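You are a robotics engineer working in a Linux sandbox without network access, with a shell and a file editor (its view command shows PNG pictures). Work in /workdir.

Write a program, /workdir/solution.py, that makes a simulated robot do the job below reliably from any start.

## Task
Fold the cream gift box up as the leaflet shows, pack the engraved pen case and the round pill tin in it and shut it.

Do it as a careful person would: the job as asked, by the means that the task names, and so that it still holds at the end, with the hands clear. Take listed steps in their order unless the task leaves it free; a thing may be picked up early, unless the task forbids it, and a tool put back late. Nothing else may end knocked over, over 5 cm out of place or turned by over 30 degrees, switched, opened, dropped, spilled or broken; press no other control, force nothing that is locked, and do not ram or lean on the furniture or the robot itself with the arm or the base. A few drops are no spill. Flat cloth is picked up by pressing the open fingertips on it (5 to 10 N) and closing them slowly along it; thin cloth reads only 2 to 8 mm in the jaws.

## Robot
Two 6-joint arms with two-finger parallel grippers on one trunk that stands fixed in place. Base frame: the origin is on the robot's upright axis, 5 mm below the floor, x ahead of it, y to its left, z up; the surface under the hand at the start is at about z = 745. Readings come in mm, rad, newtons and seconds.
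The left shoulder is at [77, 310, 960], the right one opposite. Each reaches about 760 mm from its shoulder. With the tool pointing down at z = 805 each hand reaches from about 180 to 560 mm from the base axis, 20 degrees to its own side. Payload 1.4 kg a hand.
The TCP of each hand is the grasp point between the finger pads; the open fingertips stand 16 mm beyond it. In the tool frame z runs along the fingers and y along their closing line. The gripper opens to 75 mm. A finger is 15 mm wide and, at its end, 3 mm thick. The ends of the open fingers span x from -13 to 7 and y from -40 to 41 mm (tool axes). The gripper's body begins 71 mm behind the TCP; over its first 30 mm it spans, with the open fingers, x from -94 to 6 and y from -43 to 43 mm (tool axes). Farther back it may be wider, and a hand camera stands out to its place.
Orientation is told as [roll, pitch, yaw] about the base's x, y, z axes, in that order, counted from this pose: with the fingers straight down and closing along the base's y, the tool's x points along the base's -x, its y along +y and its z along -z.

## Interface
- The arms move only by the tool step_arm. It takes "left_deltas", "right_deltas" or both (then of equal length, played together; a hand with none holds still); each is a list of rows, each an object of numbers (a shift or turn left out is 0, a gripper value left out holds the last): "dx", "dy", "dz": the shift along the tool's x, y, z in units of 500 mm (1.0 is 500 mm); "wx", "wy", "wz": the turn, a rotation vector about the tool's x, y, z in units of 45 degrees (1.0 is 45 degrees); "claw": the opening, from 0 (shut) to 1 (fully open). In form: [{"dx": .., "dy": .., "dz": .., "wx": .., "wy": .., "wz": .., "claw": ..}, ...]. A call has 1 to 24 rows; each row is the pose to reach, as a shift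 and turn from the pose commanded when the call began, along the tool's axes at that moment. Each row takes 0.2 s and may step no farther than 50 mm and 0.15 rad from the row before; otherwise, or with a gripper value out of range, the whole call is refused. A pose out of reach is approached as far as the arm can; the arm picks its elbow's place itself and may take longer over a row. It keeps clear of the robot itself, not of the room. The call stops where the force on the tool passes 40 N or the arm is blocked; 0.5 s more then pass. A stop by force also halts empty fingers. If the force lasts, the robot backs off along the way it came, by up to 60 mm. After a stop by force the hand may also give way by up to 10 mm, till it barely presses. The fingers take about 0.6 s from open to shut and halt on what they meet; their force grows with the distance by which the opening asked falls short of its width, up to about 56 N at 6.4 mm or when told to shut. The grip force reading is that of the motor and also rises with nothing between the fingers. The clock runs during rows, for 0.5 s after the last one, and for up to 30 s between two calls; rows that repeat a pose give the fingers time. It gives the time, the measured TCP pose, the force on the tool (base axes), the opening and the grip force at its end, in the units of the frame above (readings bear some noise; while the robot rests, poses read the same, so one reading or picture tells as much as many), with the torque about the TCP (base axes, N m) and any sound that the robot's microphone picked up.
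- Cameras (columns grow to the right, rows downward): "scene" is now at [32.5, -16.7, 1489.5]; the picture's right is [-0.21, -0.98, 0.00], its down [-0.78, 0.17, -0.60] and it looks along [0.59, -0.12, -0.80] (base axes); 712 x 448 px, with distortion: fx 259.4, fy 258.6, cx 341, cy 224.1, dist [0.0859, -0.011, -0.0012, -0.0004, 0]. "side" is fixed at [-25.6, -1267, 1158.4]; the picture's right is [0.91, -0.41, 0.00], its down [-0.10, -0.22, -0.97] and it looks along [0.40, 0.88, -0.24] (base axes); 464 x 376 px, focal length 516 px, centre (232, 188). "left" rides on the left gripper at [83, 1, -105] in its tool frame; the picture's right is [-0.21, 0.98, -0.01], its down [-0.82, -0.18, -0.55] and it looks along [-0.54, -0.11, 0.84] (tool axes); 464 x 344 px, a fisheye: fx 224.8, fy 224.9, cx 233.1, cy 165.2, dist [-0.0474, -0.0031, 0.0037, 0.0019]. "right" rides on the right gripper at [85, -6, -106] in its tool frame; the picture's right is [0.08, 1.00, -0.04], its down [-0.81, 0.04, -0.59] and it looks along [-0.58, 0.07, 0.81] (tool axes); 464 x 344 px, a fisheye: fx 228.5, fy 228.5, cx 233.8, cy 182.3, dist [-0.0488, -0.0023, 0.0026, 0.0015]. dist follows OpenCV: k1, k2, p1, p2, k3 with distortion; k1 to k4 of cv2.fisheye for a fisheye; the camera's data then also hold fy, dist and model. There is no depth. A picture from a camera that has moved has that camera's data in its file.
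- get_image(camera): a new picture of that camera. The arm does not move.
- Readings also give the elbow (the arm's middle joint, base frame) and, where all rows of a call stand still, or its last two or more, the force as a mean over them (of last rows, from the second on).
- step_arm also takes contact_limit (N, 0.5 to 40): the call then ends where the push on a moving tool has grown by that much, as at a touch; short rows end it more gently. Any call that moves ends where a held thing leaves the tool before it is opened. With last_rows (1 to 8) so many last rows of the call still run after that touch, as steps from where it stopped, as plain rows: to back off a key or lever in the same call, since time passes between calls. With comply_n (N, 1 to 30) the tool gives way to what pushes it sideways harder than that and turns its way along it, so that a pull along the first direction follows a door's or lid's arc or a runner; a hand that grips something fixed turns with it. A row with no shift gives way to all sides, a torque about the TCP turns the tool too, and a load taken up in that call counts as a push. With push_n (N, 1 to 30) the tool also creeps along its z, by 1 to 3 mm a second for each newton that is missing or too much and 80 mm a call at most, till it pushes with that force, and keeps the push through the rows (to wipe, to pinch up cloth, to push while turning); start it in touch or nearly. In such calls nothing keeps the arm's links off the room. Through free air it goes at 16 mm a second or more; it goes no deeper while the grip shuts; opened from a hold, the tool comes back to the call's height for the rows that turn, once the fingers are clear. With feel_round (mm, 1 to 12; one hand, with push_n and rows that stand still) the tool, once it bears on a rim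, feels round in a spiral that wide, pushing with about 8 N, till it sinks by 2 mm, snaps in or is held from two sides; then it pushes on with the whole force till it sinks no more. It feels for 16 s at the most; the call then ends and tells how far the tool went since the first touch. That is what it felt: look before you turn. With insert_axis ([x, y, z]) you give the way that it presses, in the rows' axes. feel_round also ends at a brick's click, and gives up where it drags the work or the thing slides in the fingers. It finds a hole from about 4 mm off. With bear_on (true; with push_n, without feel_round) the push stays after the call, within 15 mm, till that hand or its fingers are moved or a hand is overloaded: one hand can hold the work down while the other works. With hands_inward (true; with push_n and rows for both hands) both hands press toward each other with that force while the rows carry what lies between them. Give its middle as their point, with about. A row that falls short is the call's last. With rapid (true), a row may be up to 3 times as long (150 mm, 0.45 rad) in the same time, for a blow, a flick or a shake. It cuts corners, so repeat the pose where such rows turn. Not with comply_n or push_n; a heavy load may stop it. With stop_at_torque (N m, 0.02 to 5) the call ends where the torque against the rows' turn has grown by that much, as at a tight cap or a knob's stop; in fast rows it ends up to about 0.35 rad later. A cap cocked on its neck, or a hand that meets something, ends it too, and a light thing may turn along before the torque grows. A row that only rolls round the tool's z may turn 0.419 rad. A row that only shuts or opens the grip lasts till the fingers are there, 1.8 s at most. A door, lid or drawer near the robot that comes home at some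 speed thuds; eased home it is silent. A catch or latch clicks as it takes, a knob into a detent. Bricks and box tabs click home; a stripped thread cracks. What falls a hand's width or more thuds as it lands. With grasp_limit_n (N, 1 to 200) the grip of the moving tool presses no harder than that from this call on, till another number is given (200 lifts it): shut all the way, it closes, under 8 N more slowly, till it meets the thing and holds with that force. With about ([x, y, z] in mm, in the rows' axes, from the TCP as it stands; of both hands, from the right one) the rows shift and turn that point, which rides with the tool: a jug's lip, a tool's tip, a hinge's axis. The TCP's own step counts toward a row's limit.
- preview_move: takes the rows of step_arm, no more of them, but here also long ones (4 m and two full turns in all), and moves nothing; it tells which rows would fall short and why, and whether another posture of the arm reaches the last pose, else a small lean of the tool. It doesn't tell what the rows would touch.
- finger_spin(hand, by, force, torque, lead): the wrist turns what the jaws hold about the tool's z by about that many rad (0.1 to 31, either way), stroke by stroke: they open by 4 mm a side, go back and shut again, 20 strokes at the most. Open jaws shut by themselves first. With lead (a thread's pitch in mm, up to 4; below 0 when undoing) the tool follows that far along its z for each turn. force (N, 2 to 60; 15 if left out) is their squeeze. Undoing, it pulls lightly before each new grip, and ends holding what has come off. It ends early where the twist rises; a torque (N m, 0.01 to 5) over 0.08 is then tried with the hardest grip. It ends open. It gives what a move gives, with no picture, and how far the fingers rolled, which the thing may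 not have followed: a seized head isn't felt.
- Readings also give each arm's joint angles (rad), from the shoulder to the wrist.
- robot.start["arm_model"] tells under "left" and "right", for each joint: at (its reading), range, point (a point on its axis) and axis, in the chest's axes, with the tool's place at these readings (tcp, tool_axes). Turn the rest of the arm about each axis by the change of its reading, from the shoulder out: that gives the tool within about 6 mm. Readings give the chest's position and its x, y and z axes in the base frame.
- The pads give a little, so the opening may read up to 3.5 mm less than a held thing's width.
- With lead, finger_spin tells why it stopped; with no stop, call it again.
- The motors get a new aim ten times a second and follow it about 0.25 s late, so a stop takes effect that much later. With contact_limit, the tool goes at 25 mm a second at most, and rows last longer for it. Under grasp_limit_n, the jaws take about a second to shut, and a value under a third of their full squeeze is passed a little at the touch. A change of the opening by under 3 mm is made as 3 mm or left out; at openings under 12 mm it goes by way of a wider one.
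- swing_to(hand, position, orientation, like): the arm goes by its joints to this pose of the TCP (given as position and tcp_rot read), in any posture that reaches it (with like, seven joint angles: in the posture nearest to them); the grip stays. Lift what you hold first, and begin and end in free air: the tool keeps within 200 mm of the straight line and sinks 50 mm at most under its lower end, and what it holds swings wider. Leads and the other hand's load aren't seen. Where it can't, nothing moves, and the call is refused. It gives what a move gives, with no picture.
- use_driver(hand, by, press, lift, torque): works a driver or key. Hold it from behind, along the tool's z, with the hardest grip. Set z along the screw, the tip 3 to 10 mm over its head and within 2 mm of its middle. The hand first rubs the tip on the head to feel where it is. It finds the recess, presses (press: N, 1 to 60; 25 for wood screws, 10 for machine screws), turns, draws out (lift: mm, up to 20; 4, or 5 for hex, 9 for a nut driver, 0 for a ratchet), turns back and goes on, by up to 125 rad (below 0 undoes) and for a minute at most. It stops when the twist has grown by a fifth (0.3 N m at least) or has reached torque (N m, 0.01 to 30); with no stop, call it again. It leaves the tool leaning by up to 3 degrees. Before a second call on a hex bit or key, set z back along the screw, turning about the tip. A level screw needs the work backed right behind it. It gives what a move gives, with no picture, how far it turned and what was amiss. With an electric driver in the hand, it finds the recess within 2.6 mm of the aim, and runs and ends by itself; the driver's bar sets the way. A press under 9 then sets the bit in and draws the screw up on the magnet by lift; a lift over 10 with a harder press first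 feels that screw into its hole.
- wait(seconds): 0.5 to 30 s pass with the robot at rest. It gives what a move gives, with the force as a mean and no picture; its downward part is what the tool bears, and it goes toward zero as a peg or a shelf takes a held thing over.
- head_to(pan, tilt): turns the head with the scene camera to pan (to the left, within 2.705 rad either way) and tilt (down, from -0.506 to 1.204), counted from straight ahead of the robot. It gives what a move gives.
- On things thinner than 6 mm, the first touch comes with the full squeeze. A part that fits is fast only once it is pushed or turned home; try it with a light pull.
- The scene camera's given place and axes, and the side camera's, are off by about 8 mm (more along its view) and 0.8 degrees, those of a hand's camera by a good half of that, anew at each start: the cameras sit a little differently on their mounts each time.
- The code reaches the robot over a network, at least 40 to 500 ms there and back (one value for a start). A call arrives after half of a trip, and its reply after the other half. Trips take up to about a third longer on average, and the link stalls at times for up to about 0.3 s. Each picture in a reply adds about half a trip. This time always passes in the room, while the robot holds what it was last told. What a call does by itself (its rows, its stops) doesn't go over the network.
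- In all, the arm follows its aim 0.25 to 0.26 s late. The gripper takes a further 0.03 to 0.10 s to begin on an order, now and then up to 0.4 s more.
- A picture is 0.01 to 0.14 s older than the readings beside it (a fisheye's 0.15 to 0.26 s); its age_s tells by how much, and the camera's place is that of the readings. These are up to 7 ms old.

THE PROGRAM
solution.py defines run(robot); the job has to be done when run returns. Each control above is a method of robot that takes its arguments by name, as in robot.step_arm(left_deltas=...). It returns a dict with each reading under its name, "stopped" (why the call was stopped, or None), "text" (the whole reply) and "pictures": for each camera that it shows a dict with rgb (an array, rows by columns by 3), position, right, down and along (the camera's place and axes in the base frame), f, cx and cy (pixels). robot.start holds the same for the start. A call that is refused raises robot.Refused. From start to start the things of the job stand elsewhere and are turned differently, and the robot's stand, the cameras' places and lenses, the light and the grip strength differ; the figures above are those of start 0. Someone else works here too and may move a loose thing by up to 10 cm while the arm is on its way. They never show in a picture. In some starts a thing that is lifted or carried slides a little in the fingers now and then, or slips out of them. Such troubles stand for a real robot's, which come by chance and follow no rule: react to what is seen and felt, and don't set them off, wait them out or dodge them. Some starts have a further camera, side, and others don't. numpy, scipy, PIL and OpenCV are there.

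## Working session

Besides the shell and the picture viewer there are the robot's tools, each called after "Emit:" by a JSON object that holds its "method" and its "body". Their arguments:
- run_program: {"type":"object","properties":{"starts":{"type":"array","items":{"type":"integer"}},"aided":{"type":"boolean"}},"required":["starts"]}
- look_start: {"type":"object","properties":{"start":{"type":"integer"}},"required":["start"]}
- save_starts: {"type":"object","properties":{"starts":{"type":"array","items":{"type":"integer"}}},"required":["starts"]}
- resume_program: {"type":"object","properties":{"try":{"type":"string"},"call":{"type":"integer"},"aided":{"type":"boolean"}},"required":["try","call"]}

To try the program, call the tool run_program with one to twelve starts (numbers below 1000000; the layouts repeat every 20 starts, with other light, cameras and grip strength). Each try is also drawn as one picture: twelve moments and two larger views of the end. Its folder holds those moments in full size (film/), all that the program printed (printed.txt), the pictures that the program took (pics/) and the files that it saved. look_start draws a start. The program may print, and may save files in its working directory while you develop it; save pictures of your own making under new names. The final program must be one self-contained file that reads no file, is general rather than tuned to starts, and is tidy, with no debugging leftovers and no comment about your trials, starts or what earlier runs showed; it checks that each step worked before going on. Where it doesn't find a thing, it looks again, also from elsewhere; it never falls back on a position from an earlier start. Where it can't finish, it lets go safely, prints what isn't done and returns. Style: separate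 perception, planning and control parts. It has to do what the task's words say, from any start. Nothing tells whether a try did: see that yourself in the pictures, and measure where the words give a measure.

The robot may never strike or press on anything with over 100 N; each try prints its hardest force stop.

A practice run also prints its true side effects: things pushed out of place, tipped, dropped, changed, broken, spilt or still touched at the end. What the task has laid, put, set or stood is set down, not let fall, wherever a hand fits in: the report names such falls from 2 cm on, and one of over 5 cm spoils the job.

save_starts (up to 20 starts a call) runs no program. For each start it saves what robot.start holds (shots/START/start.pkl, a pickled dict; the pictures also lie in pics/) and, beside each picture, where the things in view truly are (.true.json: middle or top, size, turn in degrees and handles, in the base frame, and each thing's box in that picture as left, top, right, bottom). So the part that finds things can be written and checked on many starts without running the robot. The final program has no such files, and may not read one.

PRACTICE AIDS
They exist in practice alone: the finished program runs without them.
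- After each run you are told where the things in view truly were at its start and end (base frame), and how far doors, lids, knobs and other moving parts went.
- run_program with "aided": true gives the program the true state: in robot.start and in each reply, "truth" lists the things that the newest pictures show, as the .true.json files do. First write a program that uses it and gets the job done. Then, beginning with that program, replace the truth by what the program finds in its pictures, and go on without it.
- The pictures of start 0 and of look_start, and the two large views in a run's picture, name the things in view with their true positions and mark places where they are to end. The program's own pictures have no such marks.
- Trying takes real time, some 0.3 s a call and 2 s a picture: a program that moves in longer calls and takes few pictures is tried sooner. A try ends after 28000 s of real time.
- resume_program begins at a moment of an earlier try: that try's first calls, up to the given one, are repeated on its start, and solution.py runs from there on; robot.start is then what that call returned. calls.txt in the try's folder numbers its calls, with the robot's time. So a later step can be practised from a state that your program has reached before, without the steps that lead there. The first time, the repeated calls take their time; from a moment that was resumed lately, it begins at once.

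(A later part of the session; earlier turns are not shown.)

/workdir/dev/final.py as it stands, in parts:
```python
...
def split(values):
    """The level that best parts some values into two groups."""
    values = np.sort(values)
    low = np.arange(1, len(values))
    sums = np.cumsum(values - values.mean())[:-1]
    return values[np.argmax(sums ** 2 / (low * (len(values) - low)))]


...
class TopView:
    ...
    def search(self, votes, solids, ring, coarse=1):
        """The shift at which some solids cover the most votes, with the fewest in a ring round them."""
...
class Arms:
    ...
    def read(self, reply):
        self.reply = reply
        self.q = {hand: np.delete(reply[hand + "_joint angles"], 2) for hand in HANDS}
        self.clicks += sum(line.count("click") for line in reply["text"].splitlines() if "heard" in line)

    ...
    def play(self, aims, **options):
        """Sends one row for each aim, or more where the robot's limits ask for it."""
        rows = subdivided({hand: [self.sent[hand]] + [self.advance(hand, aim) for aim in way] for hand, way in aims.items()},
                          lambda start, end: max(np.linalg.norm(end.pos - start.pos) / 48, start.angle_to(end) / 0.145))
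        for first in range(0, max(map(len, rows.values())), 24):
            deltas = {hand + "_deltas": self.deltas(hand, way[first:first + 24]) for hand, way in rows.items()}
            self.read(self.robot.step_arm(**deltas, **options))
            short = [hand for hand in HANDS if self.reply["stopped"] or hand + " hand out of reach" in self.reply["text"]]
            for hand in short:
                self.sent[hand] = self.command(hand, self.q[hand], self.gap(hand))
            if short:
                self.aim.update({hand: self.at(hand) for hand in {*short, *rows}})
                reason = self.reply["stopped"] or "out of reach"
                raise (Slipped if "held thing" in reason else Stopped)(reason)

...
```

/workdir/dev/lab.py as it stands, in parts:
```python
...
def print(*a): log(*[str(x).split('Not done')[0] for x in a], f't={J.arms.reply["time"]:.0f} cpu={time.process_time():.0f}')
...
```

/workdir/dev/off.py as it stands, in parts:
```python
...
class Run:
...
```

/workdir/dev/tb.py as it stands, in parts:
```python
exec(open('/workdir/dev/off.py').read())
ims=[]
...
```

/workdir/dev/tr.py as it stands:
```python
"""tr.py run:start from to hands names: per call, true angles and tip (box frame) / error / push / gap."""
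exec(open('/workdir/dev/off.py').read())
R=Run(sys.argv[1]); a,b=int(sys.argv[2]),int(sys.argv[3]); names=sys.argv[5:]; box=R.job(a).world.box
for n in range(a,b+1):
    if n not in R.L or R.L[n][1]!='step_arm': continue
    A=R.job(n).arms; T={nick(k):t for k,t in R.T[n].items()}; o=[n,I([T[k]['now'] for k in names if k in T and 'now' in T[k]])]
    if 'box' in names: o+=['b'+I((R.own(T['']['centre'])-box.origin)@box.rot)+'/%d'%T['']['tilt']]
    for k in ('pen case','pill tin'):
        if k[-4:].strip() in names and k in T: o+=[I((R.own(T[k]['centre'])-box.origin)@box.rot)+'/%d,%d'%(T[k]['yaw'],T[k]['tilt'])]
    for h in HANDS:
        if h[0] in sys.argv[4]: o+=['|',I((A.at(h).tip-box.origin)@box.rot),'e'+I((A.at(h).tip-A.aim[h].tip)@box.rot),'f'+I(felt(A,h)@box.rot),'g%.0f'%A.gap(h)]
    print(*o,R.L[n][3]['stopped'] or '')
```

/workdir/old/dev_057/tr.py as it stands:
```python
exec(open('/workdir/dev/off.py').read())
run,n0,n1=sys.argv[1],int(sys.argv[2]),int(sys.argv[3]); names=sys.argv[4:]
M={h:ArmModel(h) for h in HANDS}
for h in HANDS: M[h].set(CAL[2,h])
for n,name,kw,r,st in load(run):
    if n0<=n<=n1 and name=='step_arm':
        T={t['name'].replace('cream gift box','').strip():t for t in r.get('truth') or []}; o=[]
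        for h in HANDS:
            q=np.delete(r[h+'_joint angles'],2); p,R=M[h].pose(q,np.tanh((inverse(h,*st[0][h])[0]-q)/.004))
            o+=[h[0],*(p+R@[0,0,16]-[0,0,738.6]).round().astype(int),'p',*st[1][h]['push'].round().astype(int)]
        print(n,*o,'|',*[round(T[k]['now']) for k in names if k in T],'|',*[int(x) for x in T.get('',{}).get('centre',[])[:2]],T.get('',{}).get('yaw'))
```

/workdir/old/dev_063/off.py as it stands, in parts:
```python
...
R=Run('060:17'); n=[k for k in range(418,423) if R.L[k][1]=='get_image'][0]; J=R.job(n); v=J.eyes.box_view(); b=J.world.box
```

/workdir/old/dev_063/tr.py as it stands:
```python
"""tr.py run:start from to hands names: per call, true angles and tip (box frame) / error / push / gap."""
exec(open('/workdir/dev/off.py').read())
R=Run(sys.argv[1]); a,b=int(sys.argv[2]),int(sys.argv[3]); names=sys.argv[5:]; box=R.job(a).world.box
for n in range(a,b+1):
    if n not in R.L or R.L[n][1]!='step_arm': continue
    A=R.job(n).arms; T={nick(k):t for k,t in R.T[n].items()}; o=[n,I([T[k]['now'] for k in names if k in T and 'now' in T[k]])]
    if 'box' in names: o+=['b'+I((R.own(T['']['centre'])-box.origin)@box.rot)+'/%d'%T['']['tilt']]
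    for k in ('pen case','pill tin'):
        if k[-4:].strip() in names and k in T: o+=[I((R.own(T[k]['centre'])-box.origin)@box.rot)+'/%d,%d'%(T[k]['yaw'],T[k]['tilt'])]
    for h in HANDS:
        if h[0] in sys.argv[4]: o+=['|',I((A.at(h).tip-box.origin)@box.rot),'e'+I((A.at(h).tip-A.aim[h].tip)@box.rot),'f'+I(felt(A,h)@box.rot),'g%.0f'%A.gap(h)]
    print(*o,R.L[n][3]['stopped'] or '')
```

```bash
cd /workdir/dev && cat plan.py
```

```text
# ======================================================================================
# Planning: the strokes that a hand could make
# ======================================================================================

SIDES = ("side+", "side-")
EARS = ("front ear+", "front ear-", "back ear+", "back ear-")
FRONT = ("front", "top", "inner")
WINGS = ("wing+", "wing-")


class Stroke:
    """A way for one hand: key aims with the box's shape at each, and what its fingers may touch."""

    def __init__(self, hand, keys, touch=(), cost=0.0, **details):
        self.hand, self.keys, self.touch, self.cost = hand, keys, touch, cost
        self.aims = [aim for aim, _ in keys]
        self.margin, self.balls, self.footprint = -np.inf, None, None
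        vars(self).update(details)


def drags(shapes, spots):
    """The ends of the finger pads press on a spot (panel, x, y, cost) and take it along."""
    for hand, (name, x, y, cost), spin, lean in product(HANDS, spots, range(-135, 136, 45), (0, 15, -15, 30, -30)):
        def key(shape, push=0.0, name=name, spot=(x, y, CARD / 2), rot=tilt(EZ, spin) @ tilt(EY, lean) @ TOOL_DOWN):
            return Aim(shape.point(name, spot) + EZ * 7 * abs(rot[2, 0]), rot, 14, -push * EZ)

        first, last = ((key(shape).moved(50 * EZ), shape) for shape in (shapes[0], shapes[-1]))
        yield Stroke(hand, [first, *((key(shape, 10), shape) for shape in shapes), last], shapes[0].lying,
                     cost + abs(lean) / 5, key=key, shapes=shapes)


def holds(shapes, spots, force, first=None):
    """Shut fingers press on a spot (panel, x, y, cost) and go with it; first is the shape before they do."""
    first = first or shapes[0]
    lying = set.intersection(*(set(shape.lying) for shape in shapes))
    for hand, (name, x, y, cost), lean, swing in product(HANDS, spots, (20, 30, 42), (0, 30, 60, -30)):
        side = 1 if hand == "left" else -1
        rot = tilt(EZ, side * swing) @ tilt(EX, -side * lean) @ TOOL_DOWN

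        def key(shape, push=0.0, name=name, spot=(x, y, 0), rot=rot):
            return Aim(shape.point(name, spot) + EZ * CARD / 2, rot, 0, -push * EZ)

        away = 30 * (EZ - rot[:, 2])
        keys = [(key(first).moved(away), first)] + [(key(shape, force), shape) for shape in shapes]
        yield Stroke(hand, keys, lying | {name}, cost + (lean > 40) * force / 2, key=key, first=first, shapes=shapes)


def rolls(box, name):
    """One fingertip on a flat panel beside its crease and one against its edge roll it up."""
    panel, flat = box.panels[name], box.folded({name: 0})
    origin, axes = np.r_[flat.frame(name)[0][:2], box.origin[2] + CARD], box.flat_axes(name)
    edge = panel.outline[panel.outline[:, 0] > panel.length - 1, 1]
    raised = {angle: box.folded({name: angle}) for angle in (34, 28, 17, 14)}
    for hand, along, sign, top in product(HANDS, (0, 0.25, -0.25, 0.55, -0.55), (1, -1), (34, 28)):
        place = edge.mean() + along * (20 if name == "inner" else np.ptp(edge) / 2)

        def pose(angle, lift, span, gap, force=0.0, place=place, grip=pointing(-EZ, sign * EX)):
            rot = axes @ tilt(EY, -angle)
            return Aim(origin + axes @ [-2, place, lift] + rot[:, 0] * span / 2, rot @ grip, gap, -force * EZ)

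        span = panel.length + 8
        keys = [(pose(-4, 30, span, span), box), (pose(-4, 0, span, span, 24), box),
                (pose(top, 0, span - 7, span - 7, 20), raised[top]), (pose(top - 12, 40, span + 9, span + 9), raised[top / 2])]
        yield Stroke(hand, keys, [*flat.lying, name, panel.parent], abs(along) * 4 + (34 - top) / 2,
                     pose=pose, top=top, length=panel.length)


def bearing(box, name, along, face, depth):
    """Where a fingertip is when the finger, whose face runs along `face`, bears on a panel's outside."""
    origin, axes = box.frame(name)
    edge = origin + axes @ [box.panels[name].length, along, -CARD / 2]
    return edge + depth * (face if face @ axes[:, 2] < 0 else -axes[:, 0])


def course(box, name, stations):
    """Shapes that lead through the stations' angles, in steps of about 2 mm at the panel's edge."""
    shapes, edge = [box], [box.panels[name].length, 0, 0]
    for angles in stations:
        start, end = shapes[-1], shapes[-1].folded(angles)
        count = int(0.575 * np.linalg.norm(end.point(name, edge) - start.point(name, edge))) + 1
        shapes += [start.toward(end, (k + 1) / count) for k in range(count)]
    return shapes


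def hooks(shapes, name, offsets):
    """One finger hooks under a lifted panel's edge and pushes it through a course."""
    box, axes = shapes[0], shapes[0].flat_axes(name)
    depth = min(box.panels[name].length / 4, box.lift(name) - 1.5)
    rest = box.folded({name: max(0.5 * shapes[-1].angles[name], box.angles[name])})
    for hand, along, sign, lean, cant in product(HANDS, offsets, (1, -1), (10, 18, 26), (0, 15, -15, 30, -30)):
        rot = axes @ tilt(EY, lean) @ tilt(EX, cant) @ pointing(-EZ, sign * EX)

        def key(shape, force, along=along, sign=sign, lean=lean, rot=rot):
            tip = bearing(shape, name, along, axes @ tilt(EY, lean) @ -EZ, depth) + EZ * 6 * abs(rot[2, 0])
            jam = np.interp(shape.slope(name), (35, 55, 75), (12 - lean / 5, 4, 0)) * (force > 0)
            return Aim(tip - rot[:, 1] * sign * 25, rot, 50, shape.frame(name)[1] @ [-jam, 0, force])

        ready, clear = key(box, 0).moved(axes[:, 0] * 9), key(rest, 0).moved(axes[:, 0] * 5)
        keys = [(ready.moved(EZ * 35), box), (ready, box)] + [(key(s, 8), s) for s in shapes[::-len(shapes) // 3][::-1]]
        keys += [(clear, rest), (clear.moved(EZ * 45), rest)]
        yield Stroke(hand, keys, [*box.lying, name], abs(along) / 20 + abs(cant) / 10 + (26 - lean) / 2, key=key, shapes=shapes)


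def curls(shapes):
    """One fingertip rolls the inner wall over into the box, once the other has the front wall upright."""
    box, axes = shapes[0], shapes[0].flat_axes("inner")
    home, height = box.folded(dict.fromkeys(FRONT, 90)), box.size[2]
    upright = 90 + min(shape.slope("inner") for shape in shapes if shape.angles["front"] > 89.9)
    for hand, sign, cant, steepest in product(HANDS, (1, -1), (0, 15, -15), (42, 37, 32)):
        def key(shape, force, gap=None, sign=sign, cant=cant, steepest=steepest):
            slope, front = shape.slope("inner"), shape.angles["front"]
            tip = shape.point("inner", [height - np.interp(slope, (200, 242, 270), (13, 8, 12)), 0, -CARD / 2])
            outward, _, upward = (shape.point("front", [height - 9, 0, -CARD / 2]) - tip) @ axes
            lean = np.clip(np.arctan2(-upward, outward), *np.radians([np.interp(slope, (205, 245), (20, 0)), steepest]))
            backed = np.interp(front - box.angles["front"], (8, 22), (0, 1))
            tip = tip + EZ * min(upward + outward * np.tan(lean), 0) * backed
            if gap is None:
                gap = outward / np.cos(lean) + 26 * (1 - backed)
            rot = axes @ turn(EY, lean) @ tilt(EX, cant) @ pointing(-EZ, sign * EX)
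            down = np.interp(slope + front, (upright, upright + 20), (0.45 - 0.3 * backed, 1))
            push = axes @ [force * (0.85 * down - 1) - min(force, 3) * down * (front > 89), 0, -force * down]
            return Aim(tip + rot[:, 1] * sign * gap / 2, rot, gap, push)

        ready = key(box, 0).moved(-14 * box.frame("inner")[1][:, 2])
        keys = [(ready.moved(EZ * 40), box), (ready, box)] + [(key(s, 5), s) for s in shapes[::-len(shapes) // 3][::-1]]
        keys += [(key(home, 0), home), (key(home, 0, 30).moved(EZ * 70), home)]
        yield Stroke(hand, keys, ("base", *FRONT), abs(cant) / 5 + 42 - steepest, key=key, shapes=shapes, home=home)


def presses(box):
    """Both fingertips, set across the front wall's top, press the tabs home."""
    for hand, spin, lean in product(HANDS, (90, -90), (0, 15, -15, 30, -30)):
        top = Aim(box.point("top", [STRIP / 2, 0, -CARD / 2]), box.rot @ tilt(EZ, spin) @ tilt(EY, lean) @ TOOL_DOWN, 60)
        aims = top.moved(35 * EZ), top, top.but(push=-20 * EZ)
        yield Stroke(hand, [(aim, box) for aim in aims], (*FRONT, *EARS), abs(lean) / 2)


def pinches(name, grips, shapes, depth, pushes=None, touch=()):
    """Shut fingers carry a panel through some shapes. A grip is a point, the fingers' way and a cost."""
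    pushes = pushes or [np.zeros(3)] * len(shapes)
    for hand, sign, (point, way, cost) in product(HANDS, (1, -1), grips):
        def key(shape, gap, back=0.0, push=(0, 0, 0), point=point, local=pointing([*way, 0], sign * EZ)):
            origin, axes = shape.frame(name)
            return Aim(origin + axes @ ([*point, 0] - local[:, 2] * back), axes @ local, gap, push)

        keys = [(key(shapes[0], 28, depth + 25), shapes[0]), (key(shapes[0], 28), shapes[0])]
        keys += [(key(shape, CARD, 0, push), shape) for shape, push in zip(shapes[1:], pushes[1:])]
        keys += [(key(shapes[-1], 24, depth + 25), shapes[-1])]
        yield Stroke(hand, keys, (name, shapes[0].panels[name].parent, *touch), cost,
                     key=key, shapes=shapes, pushes=pushes, along=point[1], entry=[keys[1][0]] * 2)


def edge_grips(box, name, depth, offsets=(0,), slants=(0, 0.3, -0.3, 0.6, -0.6)):
    return [((box.panels[name].length - depth, along), (-np.cos(slant), np.sin(slant)), abs(slant) * 10 + abs(along) / 20)
            for slant in slants for along in offsets]


def scoops(box, name, shapes, pushes):
    """Pinches whose lower finger first slides along the table under the panel's lifted edge."""
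    out, lifted, halfway = box.flat_axes(name)[:, 0], shapes[0].frame(name)[1], box.toward(shapes[0], 0.5)
    for pinch in pinches(name, edge_grips(box, name, 22, (0, 30, -30)), shapes, 22, pushes):
        grip, up = pinch.aims[1], lifted[:, 2]
        edge = box.point(name, [box.panels[name].length, pinch.along, 0])
        edge[2] = box.origin[2] + 2.5 + 7 * abs(grip.rot[2, 0])
        before, under = (grip.but(tip=edge + out * reach + up * 14) for reach in (12, -10))
        entry = [before, before.but(push=-1.5 * EZ), under.but(push=-1.5 * EZ),
                 grip.but(tip=bearing(halfway, name, pinch.along, -lifted[:, 0], 22) + up * 14), grip.moved(up * 12.4), grip.but(gap=8)]
        yield Stroke(pinch.hand, [(before.moved(40 * EZ), box), (under, box)] + pinch.keys[1:], pinch.touch, pinch.cost,
                     key=pinch.key, shapes=shapes, pushes=pushes, entry=entry)


def closed(box, lid, flap=None, back=90):
    """The box with its lid turned by some degrees from upright."""
    return box.folded({"back": back, "lid": lid + 90 - back, "flap": flap or box.angles["flap"], **dict.fromkeys(WINGS, 90)})


def tucking(box):
    """Where the flap is pushed; the lid's angles when the hands change, while the flap is bent and once it is caught."""
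    flap, lid = box.panels["flap"].length, box.panels["lid"].length
    return flap - 15, *np.degrees(np.arccos(np.array([flap + 41, flap + 14, flap - 12]) / lid))


def closers(box):
    """Shut fingers lift the lid; then one finger on the lid and one on the back wall bend it over."""
    axes, rim, ajar = box.flat_axes("lid"), box.panels["lid"].length - 25, closed(box, tucking(box)[1])
    upright = box if box.slope("lid") > 75 else box.folded({"back": 80, "lid": max(box.angles["lid"], 8)})
    for hand, sign, cant in product(HANDS, (1, -1), (0, 15, -15)):
        def key(shape, press=0.0, shove=0.0, radius=55.0, lean=None, off=0.0, sign=sign, cant=cant):
            tip, gap = shape.point("lid", [radius, 0, -off]), 0.0
            if lean is None:
                heel = (shape.point("back", [box.size[2] - 10, 0, -CARD / 2]) - tip) @ axes
                lean, gap = min(np.degrees(np.arctan2(-heel[2], heel[0])), 45), min(np.linalg.norm(heel), OPENING)
            rot = axes @ tilt(EY, lean) @ tilt(EX, cant) @ pointing(-EZ, sign * EX)
            return Aim(tip + rot[:, 1] * sign * gap / 2, rot, gap, press * shape.frame("lid")[1][:, 2] - shove * axes[:, 0])

        if upright is box:
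            keys, lifting = [(key(box, off=25), box), (key(box), box)], []
        else:
            lifting = [key(box.toward(upright, k), 1, 0, rim, 70 - 20 * k) for k in np.linspace(0, 1, 5)]
            keys = [(key(box, 0, 0, rim + 60, 70, 10), box), (key(box, 0, 0, rim, 70, 6), box), (lifting[-1], upright), (key(upright), upright)]
        keys += [(key(ajar, 3, 5), ajar), (key(ajar).moved(30 * EZ + 25 * axes[:, 0]), closed(box, 90, 90))]
        yield Stroke(hand, keys, ("lid", "back", "flap", *EARS), abs(cant) / 3, key=key, upright=upright, lifting=lifting,
                     footprint=np.column_stack([box.corners("base"), [15.0] * 4]))


def tuckers(box):
    """Shut fingers back up the front wall; then one finger takes over the lid while the other bends the flap in."""
    axes, (radius, ajar, high, low) = box.flat_axes("front"), tucking(box)
    for hand, sign, cant, lean in product(HANDS, (1, -1), (0, 12, -12, 24, -24), (60, 50)):
        def facing(lean, sign=sign, cant=cant):
            return axes @ tilt(EY, lean) @ tilt(EX, cant) @ pointing(-EZ, sign * EX)

        def backing(force, off=0.0, rot=facing(lean)):
            return Aim(box.point("front", [30, 0, -CARD / 2 - off]), rot, 0, -force * axes[:, 0])

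        def key(shape, force=0.0, depth=0.0, gap=radius + 14, sign=sign, facing=facing):
            tip = shape.point("flap", [radius, 0, depth - CARD / 2])
            drop = (radius + 2) * np.sin(np.radians(shape.angles["flap"]))
            rot = facing(shape.slope("lid") - 180 + np.degrees(np.arcsin(drop / gap)))
            return Aim(tip - rot[:, 1] * sign * gap / 2, rot, gap, force * unit(shape.frame("lid")[0] - tip) - EZ)

        def pressing(lid, force, sign=sign, facing=facing):
            tip, rot = closed(box, lid, None, 88).point("lid", [box.panels["lid"].length - 35, 0, -CARD / 2]), facing(0.8 * (90 - lid))
            return Aim(tip + rot[:, 1] * sign * 33, rot, 66, -force * EZ)

        start, shut = closed(box, ajar - 8, 52), closed(box, 90, 90)
        approach = [backing(0, 35), key(start).moved(axes[:, 0] * 100).but(rot=facing(25)), key(start).moved(12 * EZ)]
        keys = [(approach[0], box), (backing(2), closed(box, ajar))] + [(aim, closed(box, ajar)) for aim in approach[1:]]
        keys += [(key(closed(box, lid, 105), 5), closed(box, lid, 105)) for lid in (high, low)]
        keys += [(pressing(90, 7), shut), (pressing(90, 0).moved(50 * EZ), shut)]
        yield Stroke(hand, keys, ("lid", "flap", *FRONT, *EARS), abs(cant) / 3 + (60 - lean) / 3,
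                     key=key, backing=backing, pressing=pressing, approach=approach)


# ======================================================================================
# Planning: the choices for each step, as one list of strokes for each hand that it takes
# ======================================================================================

def front_shapes(*rows):
    return [dict(zip(FRONT, row)) for row in rows]


def base_spots(*places):
< truncated lines 246-392 >
...es[index, 2])


def leeway(q, spare):
    """How far joint angles are from the ends of the arm's reach, roughly in mm."""
    return np.minimum((np.minimum(q - JOINT_RANGE[:, 0], JOINT_RANGE[:, 1] - q).min(-1) - 0.03) * 200, (spare - 3) * 1.5)


class Planner:
    """Picks the ways that keep the arms within their ranges and clear of everything."""

    DECK_EDGE, DECK_MIDDLE, DECK_HALF = 170.0, 822.0, 33.0

    def __init__(self, models, world):
        self.models, self.world = models, world
        self.chance = np.random.default_rng(0)

    def balls(self, hand, q, gap):
        return arm_balls(hand, q, self.models[hand].aim(q, gap))

    def off_furniture(self, balls):
        """How far balls are from the robot's deck and from the leaflet."""
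        p, r, table = balls[..., :3], balls[..., 3], self.world.table
        gaps = np.hypot(np.maximum(p[..., 0] - self.DECK_EDGE, 0), np.maximum(abs(p[..., 2] - self.DECK_MIDDLE) - self.DECK_HALF, 0)) - 12
        if table and table.leaflet:
            middle, axes, half = table.leaflet
            gaps = np.minimum(gaps, np.linalg.norm(np.maximum(abs((p - middle) @ axes) - half, 0), axis=-1) - 5 - self.world.doubt)
        return (gaps - r).min(-1)

    def off_things(self, balls, touch=()):
        return min([apart(balls[FINGERS * (name in touch):], thing.balls) for name, thing in self.world.things.items()], default=ENOUGH)

    def on_table(self, balls):
        """How far fingertips that are down on the table are from its edge."""
        tips = balls[..., [0, FINGERS // 2], :3]
        return np.where(tips[..., 2] < self.world.box.origin[2] + 10, -beyond(tips[..., :2], self.world.table.outline), ENOUGH).min(-1)

    def off_edge(self, balls):
        """How far some balls are inside the table's edge."""
        return (-beyond(balls[..., :2], self.world.table.outline) - balls[..., 3]).min(-1)

    @staticmethod
    def off_box(balls, box, touch=()):
        p, r = balls[:, :3], balls[:, 3]
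        slack = np.where(np.arange(len(r)) < FINGERS, 10.0, 0.0) - r
        gaps = box.distances(p) + slack
        gaps[[name in touch for name in box.panels], :FINGERS] = ENOUGH
        return min(gaps.min(), (p[:, 2] - box.origin[2] + slack)[r > 4].min() * 1.5)

    def rate(self, stroke, floor=0.0):
        """Notes a stroke's smallest margin, unless that is under the floor."""
        hand, postures, swept = stroke.hand, [], []
        margin = ENOUGH if stroke.footprint is None else min(self.off_edge(stroke.footprint), ENOUGH)
        for aim in stroke.aims:
            q, spare = self.models[hand].joints(aim)
            postures.append([q, q + levers(hand, q, TIP) @ aim.push / JOINT_STIFFNESS] if aim.push.any() else [q])
            margin = min(margin, leeway(np.array(postures[-1]), spare).min())
            if margin < floor:
                return False
        for (aim, box), posture in zip(stroke.keys, postures):
            balls = [arm_balls(hand, posture[0], aim)] + [self.balls(hand, q, aim.gap) for q in posture[1:]]
            margin = min(margin, self.off_furniture(balls[0]), self.off_furniture(balls[-1]) + 5,
                         self.off_things(balls[0], stroke.touch), self.off_box(balls[0], box, stroke.touch),
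                         self.on_table(balls[0]) if aim.push.any() else ENOUGH)
            if margin < floor:
                return False
            swept += [b[b[:, 3] > 4] for b in balls]
        stroke.margin, stroke.balls = margin, np.vstack(swept)
        return True

    def ranked(self, strokes, count):
        best = []
        for stroke in sorted(strokes, key=lambda s: s.cost):
            floor = best[-1].margin - best[-1].cost + stroke.cost if len(best) == count else 0.0
            if floor >= ENOUGH:
                break
            if self.rate(stroke, max(floor, 0.0)):
                best = sorted(best + [stroke], key=lambda s: s.cost - s.margin)[:count]
        return best

    def choose(self, choices, vary=0.0):
        """The best stroke for each hand that a step takes, and their margin. With vary, chance has a say."""
        works, *helps = [list(strokes) for strokes in choices]
        for stroke in works:
            stroke.cost += self.chance.uniform(0, vary)
        works = self.ranked(works, 20 if helps else 1)
        if not works or not helps:
            return works, works[0].margin if works else -1
        best, score = ([], -1), -np.inf
        for work, hold in product(works, self.ranked(helps[0], 50)):
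            margin, cost = min(work.margin, hold.margin), work.cost + hold.cost
            if work.hand != hold.hand and margin - cost > score:
                cost += max(abs(np.cross(aim.tip - hold.aims[1].tip, aim.push)[2]) for aim in work.aims) / 50
                margin = min(margin, apart(work.balls, hold.balls) - 12) if margin - cost > score else 0
                if margin > 0 and margin - cost > score:
                    best, score = ([work, hold], margin), margin - cost
        return best

    def screen(self, strokes, places):
        """A quick guess at how good each hand's best stroke would be with the box at each of the places."""
        best = {hand: np.full(len(places.places), -np.inf) for hand in HANDS}
        for stroke in sorted(strokes, key=lambda s: s.cost):
            shapes = [hand_balls(aim) for aim in stroke.aims]
            own = min(self.off_box(balls, box, stroke.touch) for balls, (_, box) in zip(shapes, stroke.keys))
            floor = np.maximum(best[stroke.hand] + stroke.cost, 0)
            margin = np.full(len(floor), min(own, ENOUGH))
            if stroke.footprint is not None:
                margin = np.minimum(margin, self.off_edge(places.moved(stroke.footprint)))
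            for aim in stroke.aims:
                live = np.flatnonzero(margin > floor)
                pose = places.rots[live] @ aim.pos + places.shifts[live], places.rots[live] @ aim.rot
                margin[live] = np.minimum(margin[live], leeway(*self.models[stroke.hand].rough_joints(*pose)))
            for aim, balls in zip(stroke.aims, shapes):
                live = np.flatnonzero(margin > floor)
                moved = places.moved(balls, live)
                margin[live] = np.minimum(margin[live], np.minimum(self.off_furniture(moved), self.on_table(moved) if aim.push.any() else ENOUGH))
            best[stroke.hand] = np.where(margin > floor, margin - stroke.cost, best[stroke.hand])
        return np.array([best[hand] for hand in HANDS])

    def stands(self, places):
        """How far the box, at each place, is from the furniture and from tipping off the table."""
        box = places.box
        feet = [[*box.origin + box.rot @ [x * box.size[0], y * box.size[1], 0], 0] for x in (0.3, -0.3) for y in (0.5, -0.8)]
        return np.minimum(self.off_furniture(places.moved(box.balls)), self.off_edge(places.moved(np.array(feet))))

    def better_places(self, step):
        """Places for the box at which a step looks possible, the most promising first."""
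        box = self.world.box
        square = np.pi * np.round(box.yaw / np.pi)
        home = np.array([375, 60 * np.cos(square), square])
        places = home + self.chance.normal(size=(2500, 3)) * [55, 110, 0.4]
        places = Places(box, np.vstack([home, places[self.stands(Places(box, places)) > 6][:1200]]))
        scores = [self.screen(strokes, places) for strokes in step(box)]
        score = np.minimum(scores[0], scores[-1][::-1] + 5).max(0) if len(scores) > 1 else scores[0].max(0)
        for centre in (home, [*box.origin[:2], box.yaw]):
            score -= np.linalg.norm((places.places - centre) * [1, 0.6, 200], axis=1) / 40
        for thing in self.world.things.values():
            score -= 8 * (apart(places.moved(box.balls), thing.balls) < 30)
        while np.isfinite(score).any():
            best = score.argmax()
            yield places.box_at(best)
            score -= 6 * np.exp(-(((places.places - places.places[best]) / [25, 70, 0.2]) ** 2).sum(1))
            score[best] = -np.inf

    def stops(self, goal):
        """Where the box may go first on a way to a goal that is clear of the furniture, and the space that this way takes."""
        box = self.world.box
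        start, end = (np.array([*shape.origin[:2], shape.yaw]) for shape in (box, goal))
        for shares in (1, 0.5, (1, 0, 0), (1, 0, 1), (0, 1, 0), (0, 1, 1)):
            stop = start + (end - start) * shares
            way = Places(box, np.vstack([np.linspace(start, stop, 7), np.unique(np.linspace(stop, end, 7)[1:], axis=0)]))
            gaps = self.stands(way)
            if gaps.min() >= min(gaps[0] - 1, 0):
                yield way.box_at(6), way.moved(box.balls)[1:].reshape(-1, 4)

    def rearrangement(self, step, wanted):
        """Where the box has to go for a step, how it gets there, and the space that the things have to leave."""
        box, bare, best = self.world.box, Planner(self.models, self.world.without_things()), None
        transport = to_carry if max(box.angles[name] for name in SIDES) > 55 else to_drag
        for count, goal in enumerate(islice(self.better_places(step), 20)):
            strokes, margin = bare.choose(step(goal))
            for stop, swept in self.stops(goal) if margin > wanted else ():
                moves = bare.choose(transport(stop, box))[0]
                taken = np.vstack([swept] + [stroke.balls for stroke in strokes + moves])
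                blocking = [name for name, thing in self.world.things.items() if in_the_way(thing, box, taken)]
                if moves and all(self.spare_spots(name, taken) for name in blocking):
                    wanted, best = margin, (stop, transport, taken)
                    break
            if best and wanted > 12 - count:
                break
        return best

    def thing_move(self, name, goals, vary):
        """A stroke to the first goal within reach, or else to a place from which a goal is within reach."""
        def way(start, goal):
            return self.choose([to_move_thing(name, start, goal, self.world.box)], vary)[0]

        def targets():
            yield from goals[::len(goals) // 15 + 1]
            yield from (stop for stop in self.spare_spots(name, self.world.box.balls) if goals and way(stop, goals[0]))

        for target in targets():
            strokes = way(self.world.things[name], target)
            if strokes:
                return strokes[0]
        raise Failed(f"the {name} is out of reach")

    def lookouts(self):
        """Aims from which the hands' cameras overlook the table."""
        for y, hand in product((400, 150), HANDS):
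            aim = Aim([340, y if hand == "left" else -y, self.world.box.origin[2] + 200], tilt(EY, -30) @ TOOL_DOWN)
            if self.rate(Stroke(hand, [(aim, self.world.box)])):
                yield hand, aim

    def side_view(self, hand):
        """An aim from which a hand's camera looks aslant at the box."""
        box, strokes = self.world.box, []
        for bearing, lean, distance in product((90, 70, 110, 50), (15, 5), (380, 340)):
            rot = tilt(EZ, -bearing if hand == "left" else bearing) @ tilt(EY, -lean) @ TOOL_DOWN
            tip = box.origin + EZ * box.size[2] + rot @ (TIP - EYE - distance * unit([-0.56, 0, 0.83]))
            strokes.append(Stroke(hand, [(Aim(tip, rot), box)], cost=abs(bearing - 90) / 10 - lean / 5))
        return next((stroke.aims[0] for stroke in sorted(strokes, key=lambda s: s.cost) if self.rate(stroke, 15)), None)

    def spare_spots(self, name, taken):
        """Places for a thing on its side of the table that are clear of some balls; the best first."""
        world, thing, rated = self.world, self.world.things[name], []
        taken = np.vstack([taken, world.box.balls] + [t.balls for t in world.things.values() if t is not thing])
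        for x, y, yaw in product(range(270, 560, 35), range(250, 640, 35), [0] if thing.round else [thing.yaw, 0]):
            spot = thing.placed([x, np.copysign(y, thing.centre[1] - world.box.origin[1]), world.box.origin[2]], yaw)
            gap = min(apart(spot.balls, taken), self.off_furniture(spot.balls), -beyond(spot.balls[:, :2], world.table.outline).max() - 20)
            if gap > 28 and world.box.distances(spot.centre[None]).min() > 20:
                rated.append((np.linalg.norm(spot.centre - thing.centre) / 3 - min(gap, 100), spot))
        return [spot for _, spot in sorted(rated, key=lambda pair: pair[0])]

    def viewpoints(self, hand, count):
        """Postures, as unlike as can be, from which the hand's camera sees much of the blank."""
        box, chance, postures = self.world.box, self.chance, []
        for _ in range(6000):
            rot = tilt(EZ, chance.uniform(0, 360)) @ tilt(EY, chance.uniform(0, 50)) @ tilt(EZ, chance.uniform(0, 360)) @ TOOL_DOWN
            aim = Aim(box.point("base", chance.uniform([-140, -300, 55], [140, 190, 120])), rot)
            sights = (box.balls[:, :3] - aim.pos) @ rot - EYE
            seen = np.mean(sights @ [-0.45, 0, 0.89] > 0.77 * np.linalg.norm(sights, axis=1))
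            own_side = aim.tip[1] * (1 if hand == "left" else -1) > -130
            if seen > 0.25 and own_side and len(postures) < 10 * count and self.rate(Stroke(hand, [(aim, box)]), 20):
                postures.append(self.models[hand].joints(aim)[0])
        chosen, weights = [READY], np.array([1.5, 1.5, 1.5, 1, 1, 0.6])
        for _ in range(min(count, len(postures))):
            chosen.append(max(postures, key=lambda q: np.linalg.norm((q - chosen) * weights, axis=1).min()))
        for i in range(1, len(chosen)):
            chosen[i:] = sorted(chosen[i:], key=lambda q, last=chosen[i - 1]: np.abs(q - last).sum())
        return [self.models[hand].aim(q, 0) for q in chosen[1:]]

    def route(self, hand, start, goal, gap, box, blocker):
        """Joint angles that lead from a start to a goal, round the box and the other arm."""
        def clear(q):
            balls = self.balls(hand, q, gap)
            return min(self.off_furniture(balls), self.off_things(balls), apart(balls, blocker) - 12,
                       self.off_box(balls, box) if box else ENOUGH)

        def free(q0, q1):
            return all(clear(q) >= needed for q in np.linspace(q0, q1, int(np.abs(q1 - q0) @ [16, 16, 12, 8, 7, 4]) + 2))

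        most = needed = min(ENOUGH, clear(start), clear(goal)) - 2
        if free(start, goal):
            return [start, goal]
        for eased, spread in product((0, 5, 10), np.linspace(0.05, 0.8, 250)):
            needed = most - eased
            vias = [np.clip(start + (goal - start) * share + (self.chance.normal(size=6) * 0.7 - np.eye(6)[1]) * spread,
                            JOINT_RANGE[:, 0] + 0.3, JOINT_RANGE[:, 1] - 0.1) for share in np.sort(self.chance.random(2))]
            route = [start, *vias, goal]
            if min(map(clear, vias)) >= needed and all(map(free, route, route[1:])):
                return route
        return None
```

```bash
cd /workdir/dev && sed -n 246,392p plan.py; d=$(python -c "
exec(open('off.py').read())
print(Run('074:27').dir)"); echo $d; grep -n "front\|curl\|crease\|ear\|side" $d/out.txt | cut -c1-170 | head -24
```

```text
    return [("base", 0, y, abs(y - places[0]) / 20) for y in places]


def to_lift_edge(name, box):
    return [rolls(box, name)]


def to_raise_side(name, box):
    shapes = course(box, name, [{name: angle} for angle in (75, 130, 154) if angle > box.angles[name]])
    spots = [("base", x * box.panels[name].axes[0, 0], y, 0) for x in (0, -30) for y in (-35, 0, 35)]
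    return hooks(shapes, name, (20, -20, 50, -50)), holds([box, shapes[-1]], spots, 22)


def to_turn_ear(name, most, box):
    panel = box.panels[name]
    up = panel.axes[0, 1] * np.sign(panel.hinge[0])
    point = panel.length - 9, up * ((panel.outline[:, 1] * up).max() - 22)
    grips = [(point, (-np.sin(slant), -up * np.cos(slant)), abs(slant - 0.3) * 10) for slant in (0, 0.15, 0.3, 0.5)]
    shapes = [box] + [box.folded({panel.parent: 87, name: a}) for a in (max(50, box.angles[name]), 105, most, 92)]
    spots = [("lid", box.panels["lid"].length / 2, 0, 0), ("inner", box.size[2] / 2, 0, 0)]
    return pinches(name, grips, shapes, 22), holds([box], spots, 10)


def to_raise_front(box):
    shapes = [box.folded(angles) for angles in front_shapes((20, 5, 16), (50, 5, 14), (88, 5, 14), (48, 0, 5))]
    pushes = [force * shape.frame("front")[1][:, 2] for force, shape in zip((0, 1, 3, 0), shapes)]
    return scoops(box, "inner", shapes, pushes), holds([box, shapes[2]], base_spots(30, 0, -30), 20)


def to_crease_top(box):
    depth = box.panels["inner"].length + 4.5
    first = box.angles["front"], max(box.angles["top"] + box.angles["inner"] - 10, 0), 4
    shapes = [box.folded(angles) for angles in front_shapes(first, (35, 45, 4), (24, 110, 4), (36, 64, 4))]
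    pushes = [force * shape.frame("front")[1][:, 2] for force, shape in zip((0, -5, -7, 0), shapes)]
    return (pinches("inner", edge_grips(box, "inner", depth, (0, 20, -20), (0,)), shapes, depth, pushes, ["front"]),
            holds([box], [("back", 22, 0, 0)], 18))


def to_curl_inner(box):
    bent = box.angles["top"] + box.angles["inner"]
    rest = min(box.angles["front"], 54), min(bent - 8, 58), np.clip(bent - 58, 8, 12)
    stations = np.maximum([(rest[0] + 8, 77, 20), (rest[0] / 2 + 41, 73, 18), (78, 62, 14), (90, 54, 12), (90, 90, 28), (90, 94, 58)], rest)
    shapes = course(box.folded(dict(zip(FRONT, rest))), "inner", front_shapes(*stations))
    return curls(shapes), holds([box, shapes[-1]], base_spots(30, 0, -30), 15)


def to_press_tabs(box):
    return [presses(box)]


def to_raise_back(box):
    shapes = [box.folded({"back": angle}) for angle in (max(38 - box.angles["flap"], 8), 45, 86, 45, 20)]
    pushes = [force * shape.frame("lid")[1][:, 0] for force, shape in zip((0, 1, 2, 0, 0), shapes)]
    return scoops(box, "flap", shapes, pushes), holds([box, shapes[2]], base_spots(-50, -20, 10), 18)


def to_fold_on_lid(name, most, box):
    pressed = box.folded({"base": -box.angles["back"], "lid": 0})
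    shapes = course(pressed, name, [{name: angle} for angle in (75, 130) if box.angles[name] < angle < most] + [{name: most}])
    spots = [("lid", box.panels["lid"].length / 2 - x, y, 0) for x in (35, 0) for y in (0, 30, -30)]
    return hooks(shapes, name, (0, 20, -20)), holds([pressed, shapes[-1]], spots, 22, box)


def to_level(box):
    return [holds([box.folded({"base": 0})], base_spots(10, -20, 40), 2, box)]


def to_shut(box):
    return closers(box), tuckers(box)


def to_carry(goal, box):
    shapes = [box.toward(goal, share) for share in (0, 0.5, 1)]
    return [[stroke for name in SIDES if box.angles[name] > 55
             for stroke in pinches(name, edge_grips(box, name, 22, (0, 35, -35)), shapes, 22)]]


def to_drag(goal, box):
    shapes = [box.toward(goal, share) for share in (0, 0.5, 1)]
    return (drags(shapes, [("base", x, box.size[1] / 2 - 35, abs(x) / 20) for x in (0, 50, -50)]),
            drags(shapes, [("lid", box.size[1] / 2, y, abs(y) / 20) for y in (0, 50, -50)]))


def to_move_thing(name, thing, goal, box):
    """A thing is taken across its width, lifted just over what is in its way and set down."""
    way = np.linspace(thing.centre, goal.centre, 30)
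    near = np.linalg.norm(box.balls[:, None, :2] - way[:, :2], axis=-1).min(1) < thing.size[0] / 2 + 15
    level = max(box.balls[near, 2].max(initial=0), thing.centre[2]) + 20
    spins = product(range(0, 360, 30), range(0, 360, 45)) if thing.round else product((0, 180), (0, 180))
    for hand, (first, last), lean in product(HANDS, spins, (0, 15, -15, 30, -30, 45, -45)):
        def stroke(seen, hand=hand, first=first, last=last, lean=lean):
            low, grip = EZ * (3 + 9 * abs(np.sin(np.radians(lean)))), tilt(EY, lean) @ TOOL_DOWN
            yaw = seen.yaw + np.pi * np.round((thing.yaw - seen.yaw) / np.pi)
            take = Aim(seen.centre + low, turn(EZ, yaw) @ tilt(EZ, first) @ grip, min(thing.size[1] + 26, OPENING))
            put = Aim(goal.centre + low, goal.rot @ tilt(EZ, last) @ grip, thing.size[1] + 12)
            lifted, over = (aim.but(tip=[*aim.tip[:2], level + low[2]], gap=thing.size[1]) for aim in (take, put))
            aims = [take.moved(70 * EZ), take, lifted, lifted.toward(over, 0.5), over, put, put.moved(70 * EZ)]
            return Stroke(hand, [(aim, box) for aim in aims], (name, *box.lying), abs(lean) / 2.5 + take.angle_to(put), goal=goal, redrawn=stroke)

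        if np.cos(thing.yaw - goal.yaw + np.radians(first - last)) > -0.8:
            yield stroke(thing)


def to_put_in(name, thing, box):
    """The part of packing that depends on the box's place: the hand on the thing's side reaches in."""
    hand, goal = "left" if thing.centre[1] > 0 else "right", seat(name, box)
    return [[stroke for stroke in to_move_thing(name, goal, goal, box) if stroke.hand == hand]]


def seat(name, box):
    """Where a thing is to lie in the box."""
    along = box.size[1] * (0.16 if THINGS[name].round else -0.22)
    return THINGS[name].placed(box.point("base", [0, along, CARD / 2]), box.yaw)


def in_the_way(thing, box, taken):
    return apart(thing.balls, taken) < np.clip(apart(thing.balls, box.balls), 8, 18) and not packed(thing, box)


def packed(thing, box):
    reach = np.abs((thing.corners() - box.point("base", [0, -3, 0])) @ box.rot).max(0)
    return (reach[:2] < box.size[:2] / 2 - [11, 16]).all()


# ======================================================================================
# Planning: choosing strokes, places for the box and ways through the air
# ======================================================================================

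ENOUGH = 25.0
EYE = np.array([84.0, 0.0, -105.0])
READY = np.array([-0.3, 0.05, 1.25, 1.25, 1.57, 0.0])


class Places:
    """Many places (x, y, yaw) for the box, to which whatever goes with it can be moved at once."""

    def __init__(self, box, places):
        self.box, self.places = box, places
        self.rots = Rot.from_rotvec(np.outer(places[:, 2] - box.yaw, EZ)).as_matrix()
        self.shifts = np.column_stack([places[:, :2], np.full(len(places), box.origin[2])]) - self.rots @ box.origin

    def moved(self, balls, which=slice(None)):
        points = balls[:, :3] @ self.rots[which].transpose(0, 2, 1) + self.shifts[which, None]
        return np.concatenate([points, np.broadcast_to(balls[:, 3:], (*points.shape[:2], 1))], -1)

    def box_at(self, index):
        return self.box.placed([*self.places[index, :2], self.box.origin[2]], self.places[index, 2])
/workdir/runs/074_start27
18:raise_front l25/12 -> front=43^88 inner=12^25 #419
19:crease_top l9/25 -> top=39^71~50 inner=14^28~5 #439
20:curl_inner l12/13 STOP#458(stopped in row 2 (left hand): the held thing ) STOP#459(stopped in row 9 (left hand): the held thing ) STOP#460(stopped in row 8 (left hand)
21:curl_inner l12/12 STOP#502(stopped in row 3 (left hand): the held thing ) STOP#504(stopped in row 4 (left hand): the held thing ) -> front=52^90 top=42^66~47 inner=68^
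22:curl_inner l12/13 STOP#547(stopped in row 4 (left hand): the held thing ) -> front=52^90 top=42^66~46 inner=69^115 #572
23:curl_inner l12/13 STOP#591(stopped in row 3 (left hand): the held thing ) -> front=52^90 top=42^69~49 inner=70^117~66 #615
24:curl_inner l12/13 STOP#635(stopped in row 5 (left hand): the held thing ) -> front=52^90 top=42^66 inner=70^117 #660
25:curl_inner l18/12 STOP#678(stopped in row 2 (left hand): the held thing ) -> front=52^90~48 top=42^68~63 inner=70^118~53 #702
26:curl_inner l18/12 STOP#718(stopped in row 4 (left hand): the held thing ) STOP#721(stopped in row 4 (left hand): the held thing ) -> front=52^90~48 top=42^66~63 inner=
27:curl_inner l18/12 STOP#763(stopped in row 2 (left hand): the held thing ) STOP#765(stopped in row 3 (left hand): the held thing ) -> front=52^90 top=42^66~49 inner=70^
28:Stopped because the front wall doesn't lock.  t=1737 cpu=84
```

```bash
cd /workdir/dev && python tr.py 074:27 455 486 lr front top inner fe+ fe- s+ s- box | cut -c1-150
```

```text
455 91,62,36,97,98,85,85 b-1,0,0/0 | -1,59,43 e-1,-1,7 f1,-3,-5 g51 | 0,-34,0 e0,-4,-3 f0,2,-14 g0 
456 91,60,43,97,97,85,85 b-1,0,0/0 | -1,59,40 e-1,-1,8 f1,-4,-6 g49 | 0,-34,0 e0,-4,-3 f0,2,-14 g0 
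457 91,62,51,95,95,86,86 b-1,0,0/0 | 0,59,34 e0,-2,5 f0,-4,-8 g49 | 0,-34,0 e0,-4,-3 f0,2,-14 g0 
458 90,62,67,93,93,86,86 b-1,0,0/0 | 0,64,29 e0,1,6 f0,-5,-11 g41 | 2,-29,4 e2,1,1 f0,3,-16 g0 stopped in row 2 (left hand): the held thing left the t
459 88,72,72,89,89,87,87 b-1,1,0/0 | -1,66,16 e-1,1,-3 f0,-4,-5 g39 | 3,-29,4 e3,1,1 f-1,1,-14 g0 stopped in row 9 (left hand): the held thing left th
460 88,73,81,89,89,88,88 b-1,-1,1/0 | -1,69,13 e-1,1,-2 f0,-4,-5 g31 | 4,-29,4 e4,1,1 f0,1,-13 g0 stopped in row 8 (left hand): the held thing left th
461 89,74,92,90,90,88,88 b-1,-3,0/0 | -2,72,13 e-2,-2,-1 f0,1,0 g20 | 1,-36,-1 e1,-6,-4 f-1,0,-13 g0 
462 90,70,108,90,90,88,88 b-1,-3,0/0 | 0,75,13 e0,-3,0 f0,1,0 g11 | 1,-36,-1 e1,-6,-4 f-1,0,-13 g0 
463 90,70,110,90,90,88,88 b-1,-3,0/0 | 0,76,13 e0,-3,0 f0,0,0 g8 | 1,-36,-1 e1,-6,-4 f-1,0,-13 g0 
464 90,70,110,90,90,88,88 b-1,-3,0/0 | 0,76,13 e0,-3,0 f0,0,0 g8 | 1,-36,-1 e1,-6,-4 f-1,0,-13 g0 
465 90,70,110,90,90,88,88 b-1,-3,0/0 | -2,79,13 e-2,0,-1 f0,7,1 g8 | 1,-38,-2 e1,-8,-5 f-1,-4,-13 g0 
466 90,70,110,90,90,88,88 b-1,-2,0/0 | -1,85,13 e-1,2,-1 f0,8,0 g18 | 0,-38,-3 e0,-8,-6 f-1,-4,-13 g0 
467 90,70,110,90,90,88,88 b-1,-2,0/0 | -1,85,11 e-1,2,-3 f0,8,-4 g18 | 0,-38,-3 e0,-8,-6 f-1,-4,-13 g0 
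468 90,70,110,90,90,88,88 b-1,-2,0/0 | -1,84,8 e-1,1,-5 f0,7,-8 g18 | 1,-38,-2 e1,-8,-5 f-1,-4,-13 g0 
469 90,70,110,90,90,88,88 b-1,-2,0/0 | 0,83,6 e0,-1,-8 f0,3,-4 g18 | 1,-36,-1 e1,-6,-4 f-1,-2,-13 g0 
470 90,70,109,90,90,88,88 b-1,-2,0/0 | -3,74,5 e-3,0,-9 f0,0,5 g21 | 1,-36,-2 e1,-6,-5 f-1,0,-13 g0 
471 90,70,109,90,90,88,88 b-1,-2,0/0 | 2,77,11 e2,-1,-2 f0,0,2 g12 | 1,-36,-1 e1,-6,-4 f-1,0,-13 g0 
472 90,70,110,90,90,88,88 b-1,-2,0/0 | 2,77,12 e2,-2,-2 f0,0,2 g8 | 1,-36,-1 e1,-6,-4 f-1,0,-13 g0 
473 90,70,110,90,90,88,88 b-1,-2,0/0 | 2,77,12 e2,-2,-2 f0,0,2 g8 | 1,-36,-1 e1,-6,-4 f-1,0,-13 g0 
474 90,70,110,90,90,88,88 b-1,-2,0/0 | 1,80,12 e1,1,-2 f0,7,2 g8 | 1,-38,-2 e1,-8,-5 f-1,-4,-13 g0 
475 90,70,110,90,90,88,88 b-1,-2,0/0 | 1,85,11 e1,2,-2 f0,7,3 g19 | 1,-38,-2 e1,-8,-5 f-1,-4,-13 g0 
476 90,70,110,90,90,88,88 b-1,-2,0/0 | 1,84,11 e1,1,-2 f0,8,-3 g19 | 1,-38,-2 e1,-8,-5 f-1,-4,-13 g0 
477 90,71,110,90,90,88,88 b-1,-2,0/0 | 1,84,8 e1,1,-5 f0,7,-7 g19 | 2,-37,-2 e2,-7,-5 f-1,-4,-13 g0 
478 90,70,110,90,90,88,88 b-1,-2,0/0 | 1,83,5 e1,0,-8 f0,3,-3 g18 | 2,-37,-1 e2,-7,-5 f-1,-1,-13 g0 
479 52,42,65,89,88,88,84 b-1,-2,0/0 | 2,86,82 e2,-3,-2 f0,1,1 g30 | 1,-36,-1 e1,-6,-4 f-1,0,-13 g0 
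480 52,42,65,89,88,88,84 b-1,-2,0/0 | 46,325,360 e-3,6,-3 f-2,-1,4 g30 | 1,-36,-1 e1,-6,-4 f-1,0,-13 g0 
482 52,42,65,89,88,84,84 b-1,-2,1/0 | 46,324,368 e-3,6,5 f1,-1,-1 g30 | -10,-46,55 e-2,-4,-5 f0,0,3 g0 
483 52,42,65,89,88,84,84 b-1,-2,1/0 | 46,324,368 e-3,6,5 f1,-1,-1 g30 | 107,-365,285 e78,134,-84 f2,1,-2 g0 
484 52,42,65,89,88,84,84 b-1,-2,1/0 | 46,324,368 e-3,6,5 f1,-1,-1 g30 | 28,-493,382 e-1,6,13 f5,-2,-9 g0 
```

```bash
cd /workdir/dev && grep -n "^STRIP\|^CARD\|STRIP =\|STRIP," shape.py | head -4; cat > ck.py <<'E'
"""ck.py runs: the end of each curl: top/inner, gap, clicks."""
exec(open('/workdir/dev/off.py').read())
import re,glob
for d in sorted(sum((glob.glob('/workdir/runs/%s_start*'%r) if ':' not in r else ['/workdir/runs/%s_start%s'%tuple(r.split(':'))] for r in sys.argv[1:]),[])):
    name=d.split('/')[-1].replace('_start',':')
    try: R=Run(name); txt=open(R.dir+'/out.txt').read().split('\n')
    except Exception as e: print(name,e); continue
    cr=[re.search(r'top=\S+',l) for l in txt if l.startswith('crease_top')]
    for i in [k for k,l in enumerate(txt) if l.startswith('curl_inner')][:2]:
        a=int(txt[i-1].split('#')[-1]) if i and '#' in txt[i-1] else 0; b=int(txt[i].split('#')[-1]); o=[]; last=None
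        for n in range(a,b):
            if n not in R.L or R.L[n][1]!='step_arm': continue
            T=R.T[n]; f,t,u=[T[k]['now'] for k in('front','top','inner')]
            if f+t+u<250: continue
            c=sum(l.count('click') for l in R.L[n][3]['text'].splitlines() if 'heard' in l)
            s='%.0f/%.0f'%(t,u)
            o.append(('.' if s==last else s)+'!'*c); last=s
        print(name,[c and c.group(0)[4:] for c in cr],' '.join(o[:14]))
E
python ck.py 071 074
```

```text
50:CARD = 3.2
51:STRIP = 2 * CARD
73:    lid, flap, rim, wing = -b - h, -b - h - depth + 10, b + h + STRIP, a - 4.3
071:10 ['57^101~54'] 70/107 72/108 . . 78/102 . 79/100 . 79/101 . . 80/100!! 80/99 .
071:11 ['59^104'] 74/97 70/110 . 71/110 80/101 80/100!! 80/99 . . . .
071:12 ['60^105~63'] 88/74 87/76 85/78 82/84 . . . 72/102 70/110 . . 70/109 . .
071:12 ['60^105~63'] 70/108 . . . . . . . 70/107 . . . . .
071:13 ['58^101'] 83/83 70/110 . . 81/99!! 82/98 . . . .
071:14 ['56^99'] 77/86 72/99 70/110 . 71/110 70/109 . . . 71/109 . . 78/103 78/102
071:14 ['56^99'] 79/100 . . . . . . . . . . . . .
071:15 ['54^95~22'] 77/93 70/110 . . 79/102 79/101 80/99 .!! . . . . .
071:16 ['47^84'] 80/88 73/108 . . 80/100 81/99!! 81/98 . . . .
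071:18 ['50^89'] 80/88 71/109 . 72/109 79/101 80/101 80/99 .!! . . . . .
071:19 ['49^88'] 73/98 70/110 . . 70/109 . . . 69/111 . 70/111 69/109 . .
071:19 ['49^88'] 70/109 . 70/108 . . . . . . . . . . .
071:4 ['61^107~71'] 85/78 71/103 71/109 . . 80/100!! 81/98 . . . .
074:20 ['56^99~60'] 82/84 80/88 78/90 70/110 80/100 .!! 81/98 . . . .
074:22 ['40^74~47'] 83/82 71/109 . . 76/104 77/103 80/101 80/100 80/99 .!! . . . .
074:23 ['47^84'] 93/68 78/101 79/102 . 79/101 81/100!! 81/98 . . . .
074:25 ['60^109~66'] 91/71 88/74 88/76 86/78 86/79 . . . . 73/98 70/111 . . 78/102
074:27 ['39^71~50'] 74/92 70/108 70/110 . . . . . . 70/109 . 70/110 . .
074:27 ['39^71~50'] 58/108 62/113 64/116 . . 65/115 65/114 66/114 . 63/106 65/113 66/114 . .
074:29 ['51^90~54'] 80/86 72/108 . . 75/105 79/101 80/100!! 80/99 . . . .
074:32 ['57^101~52'] 89/73 84/80 83/81 83/83 84/81 . . . . 71/102 70/110 . . 70/109
074:32 ['57^101~52'] 70/107 . . . . . . . . . 75/88 70/107 70/110 .
074:34 ['58^102'] 87/77 71/103 71/109 . . 73/107 74/106 76/104 78/102 79/100 . 80/101 . .
074:37 ['60^106~49'] 82/83 82/84 81/86 70/110 80/100!! 81/98 . . . .
074:39 ['51^91'] 85/80 71/103 72/109 . 72/108 74/107 74/106 79/101 80/101 80/99 .!! . . .
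```

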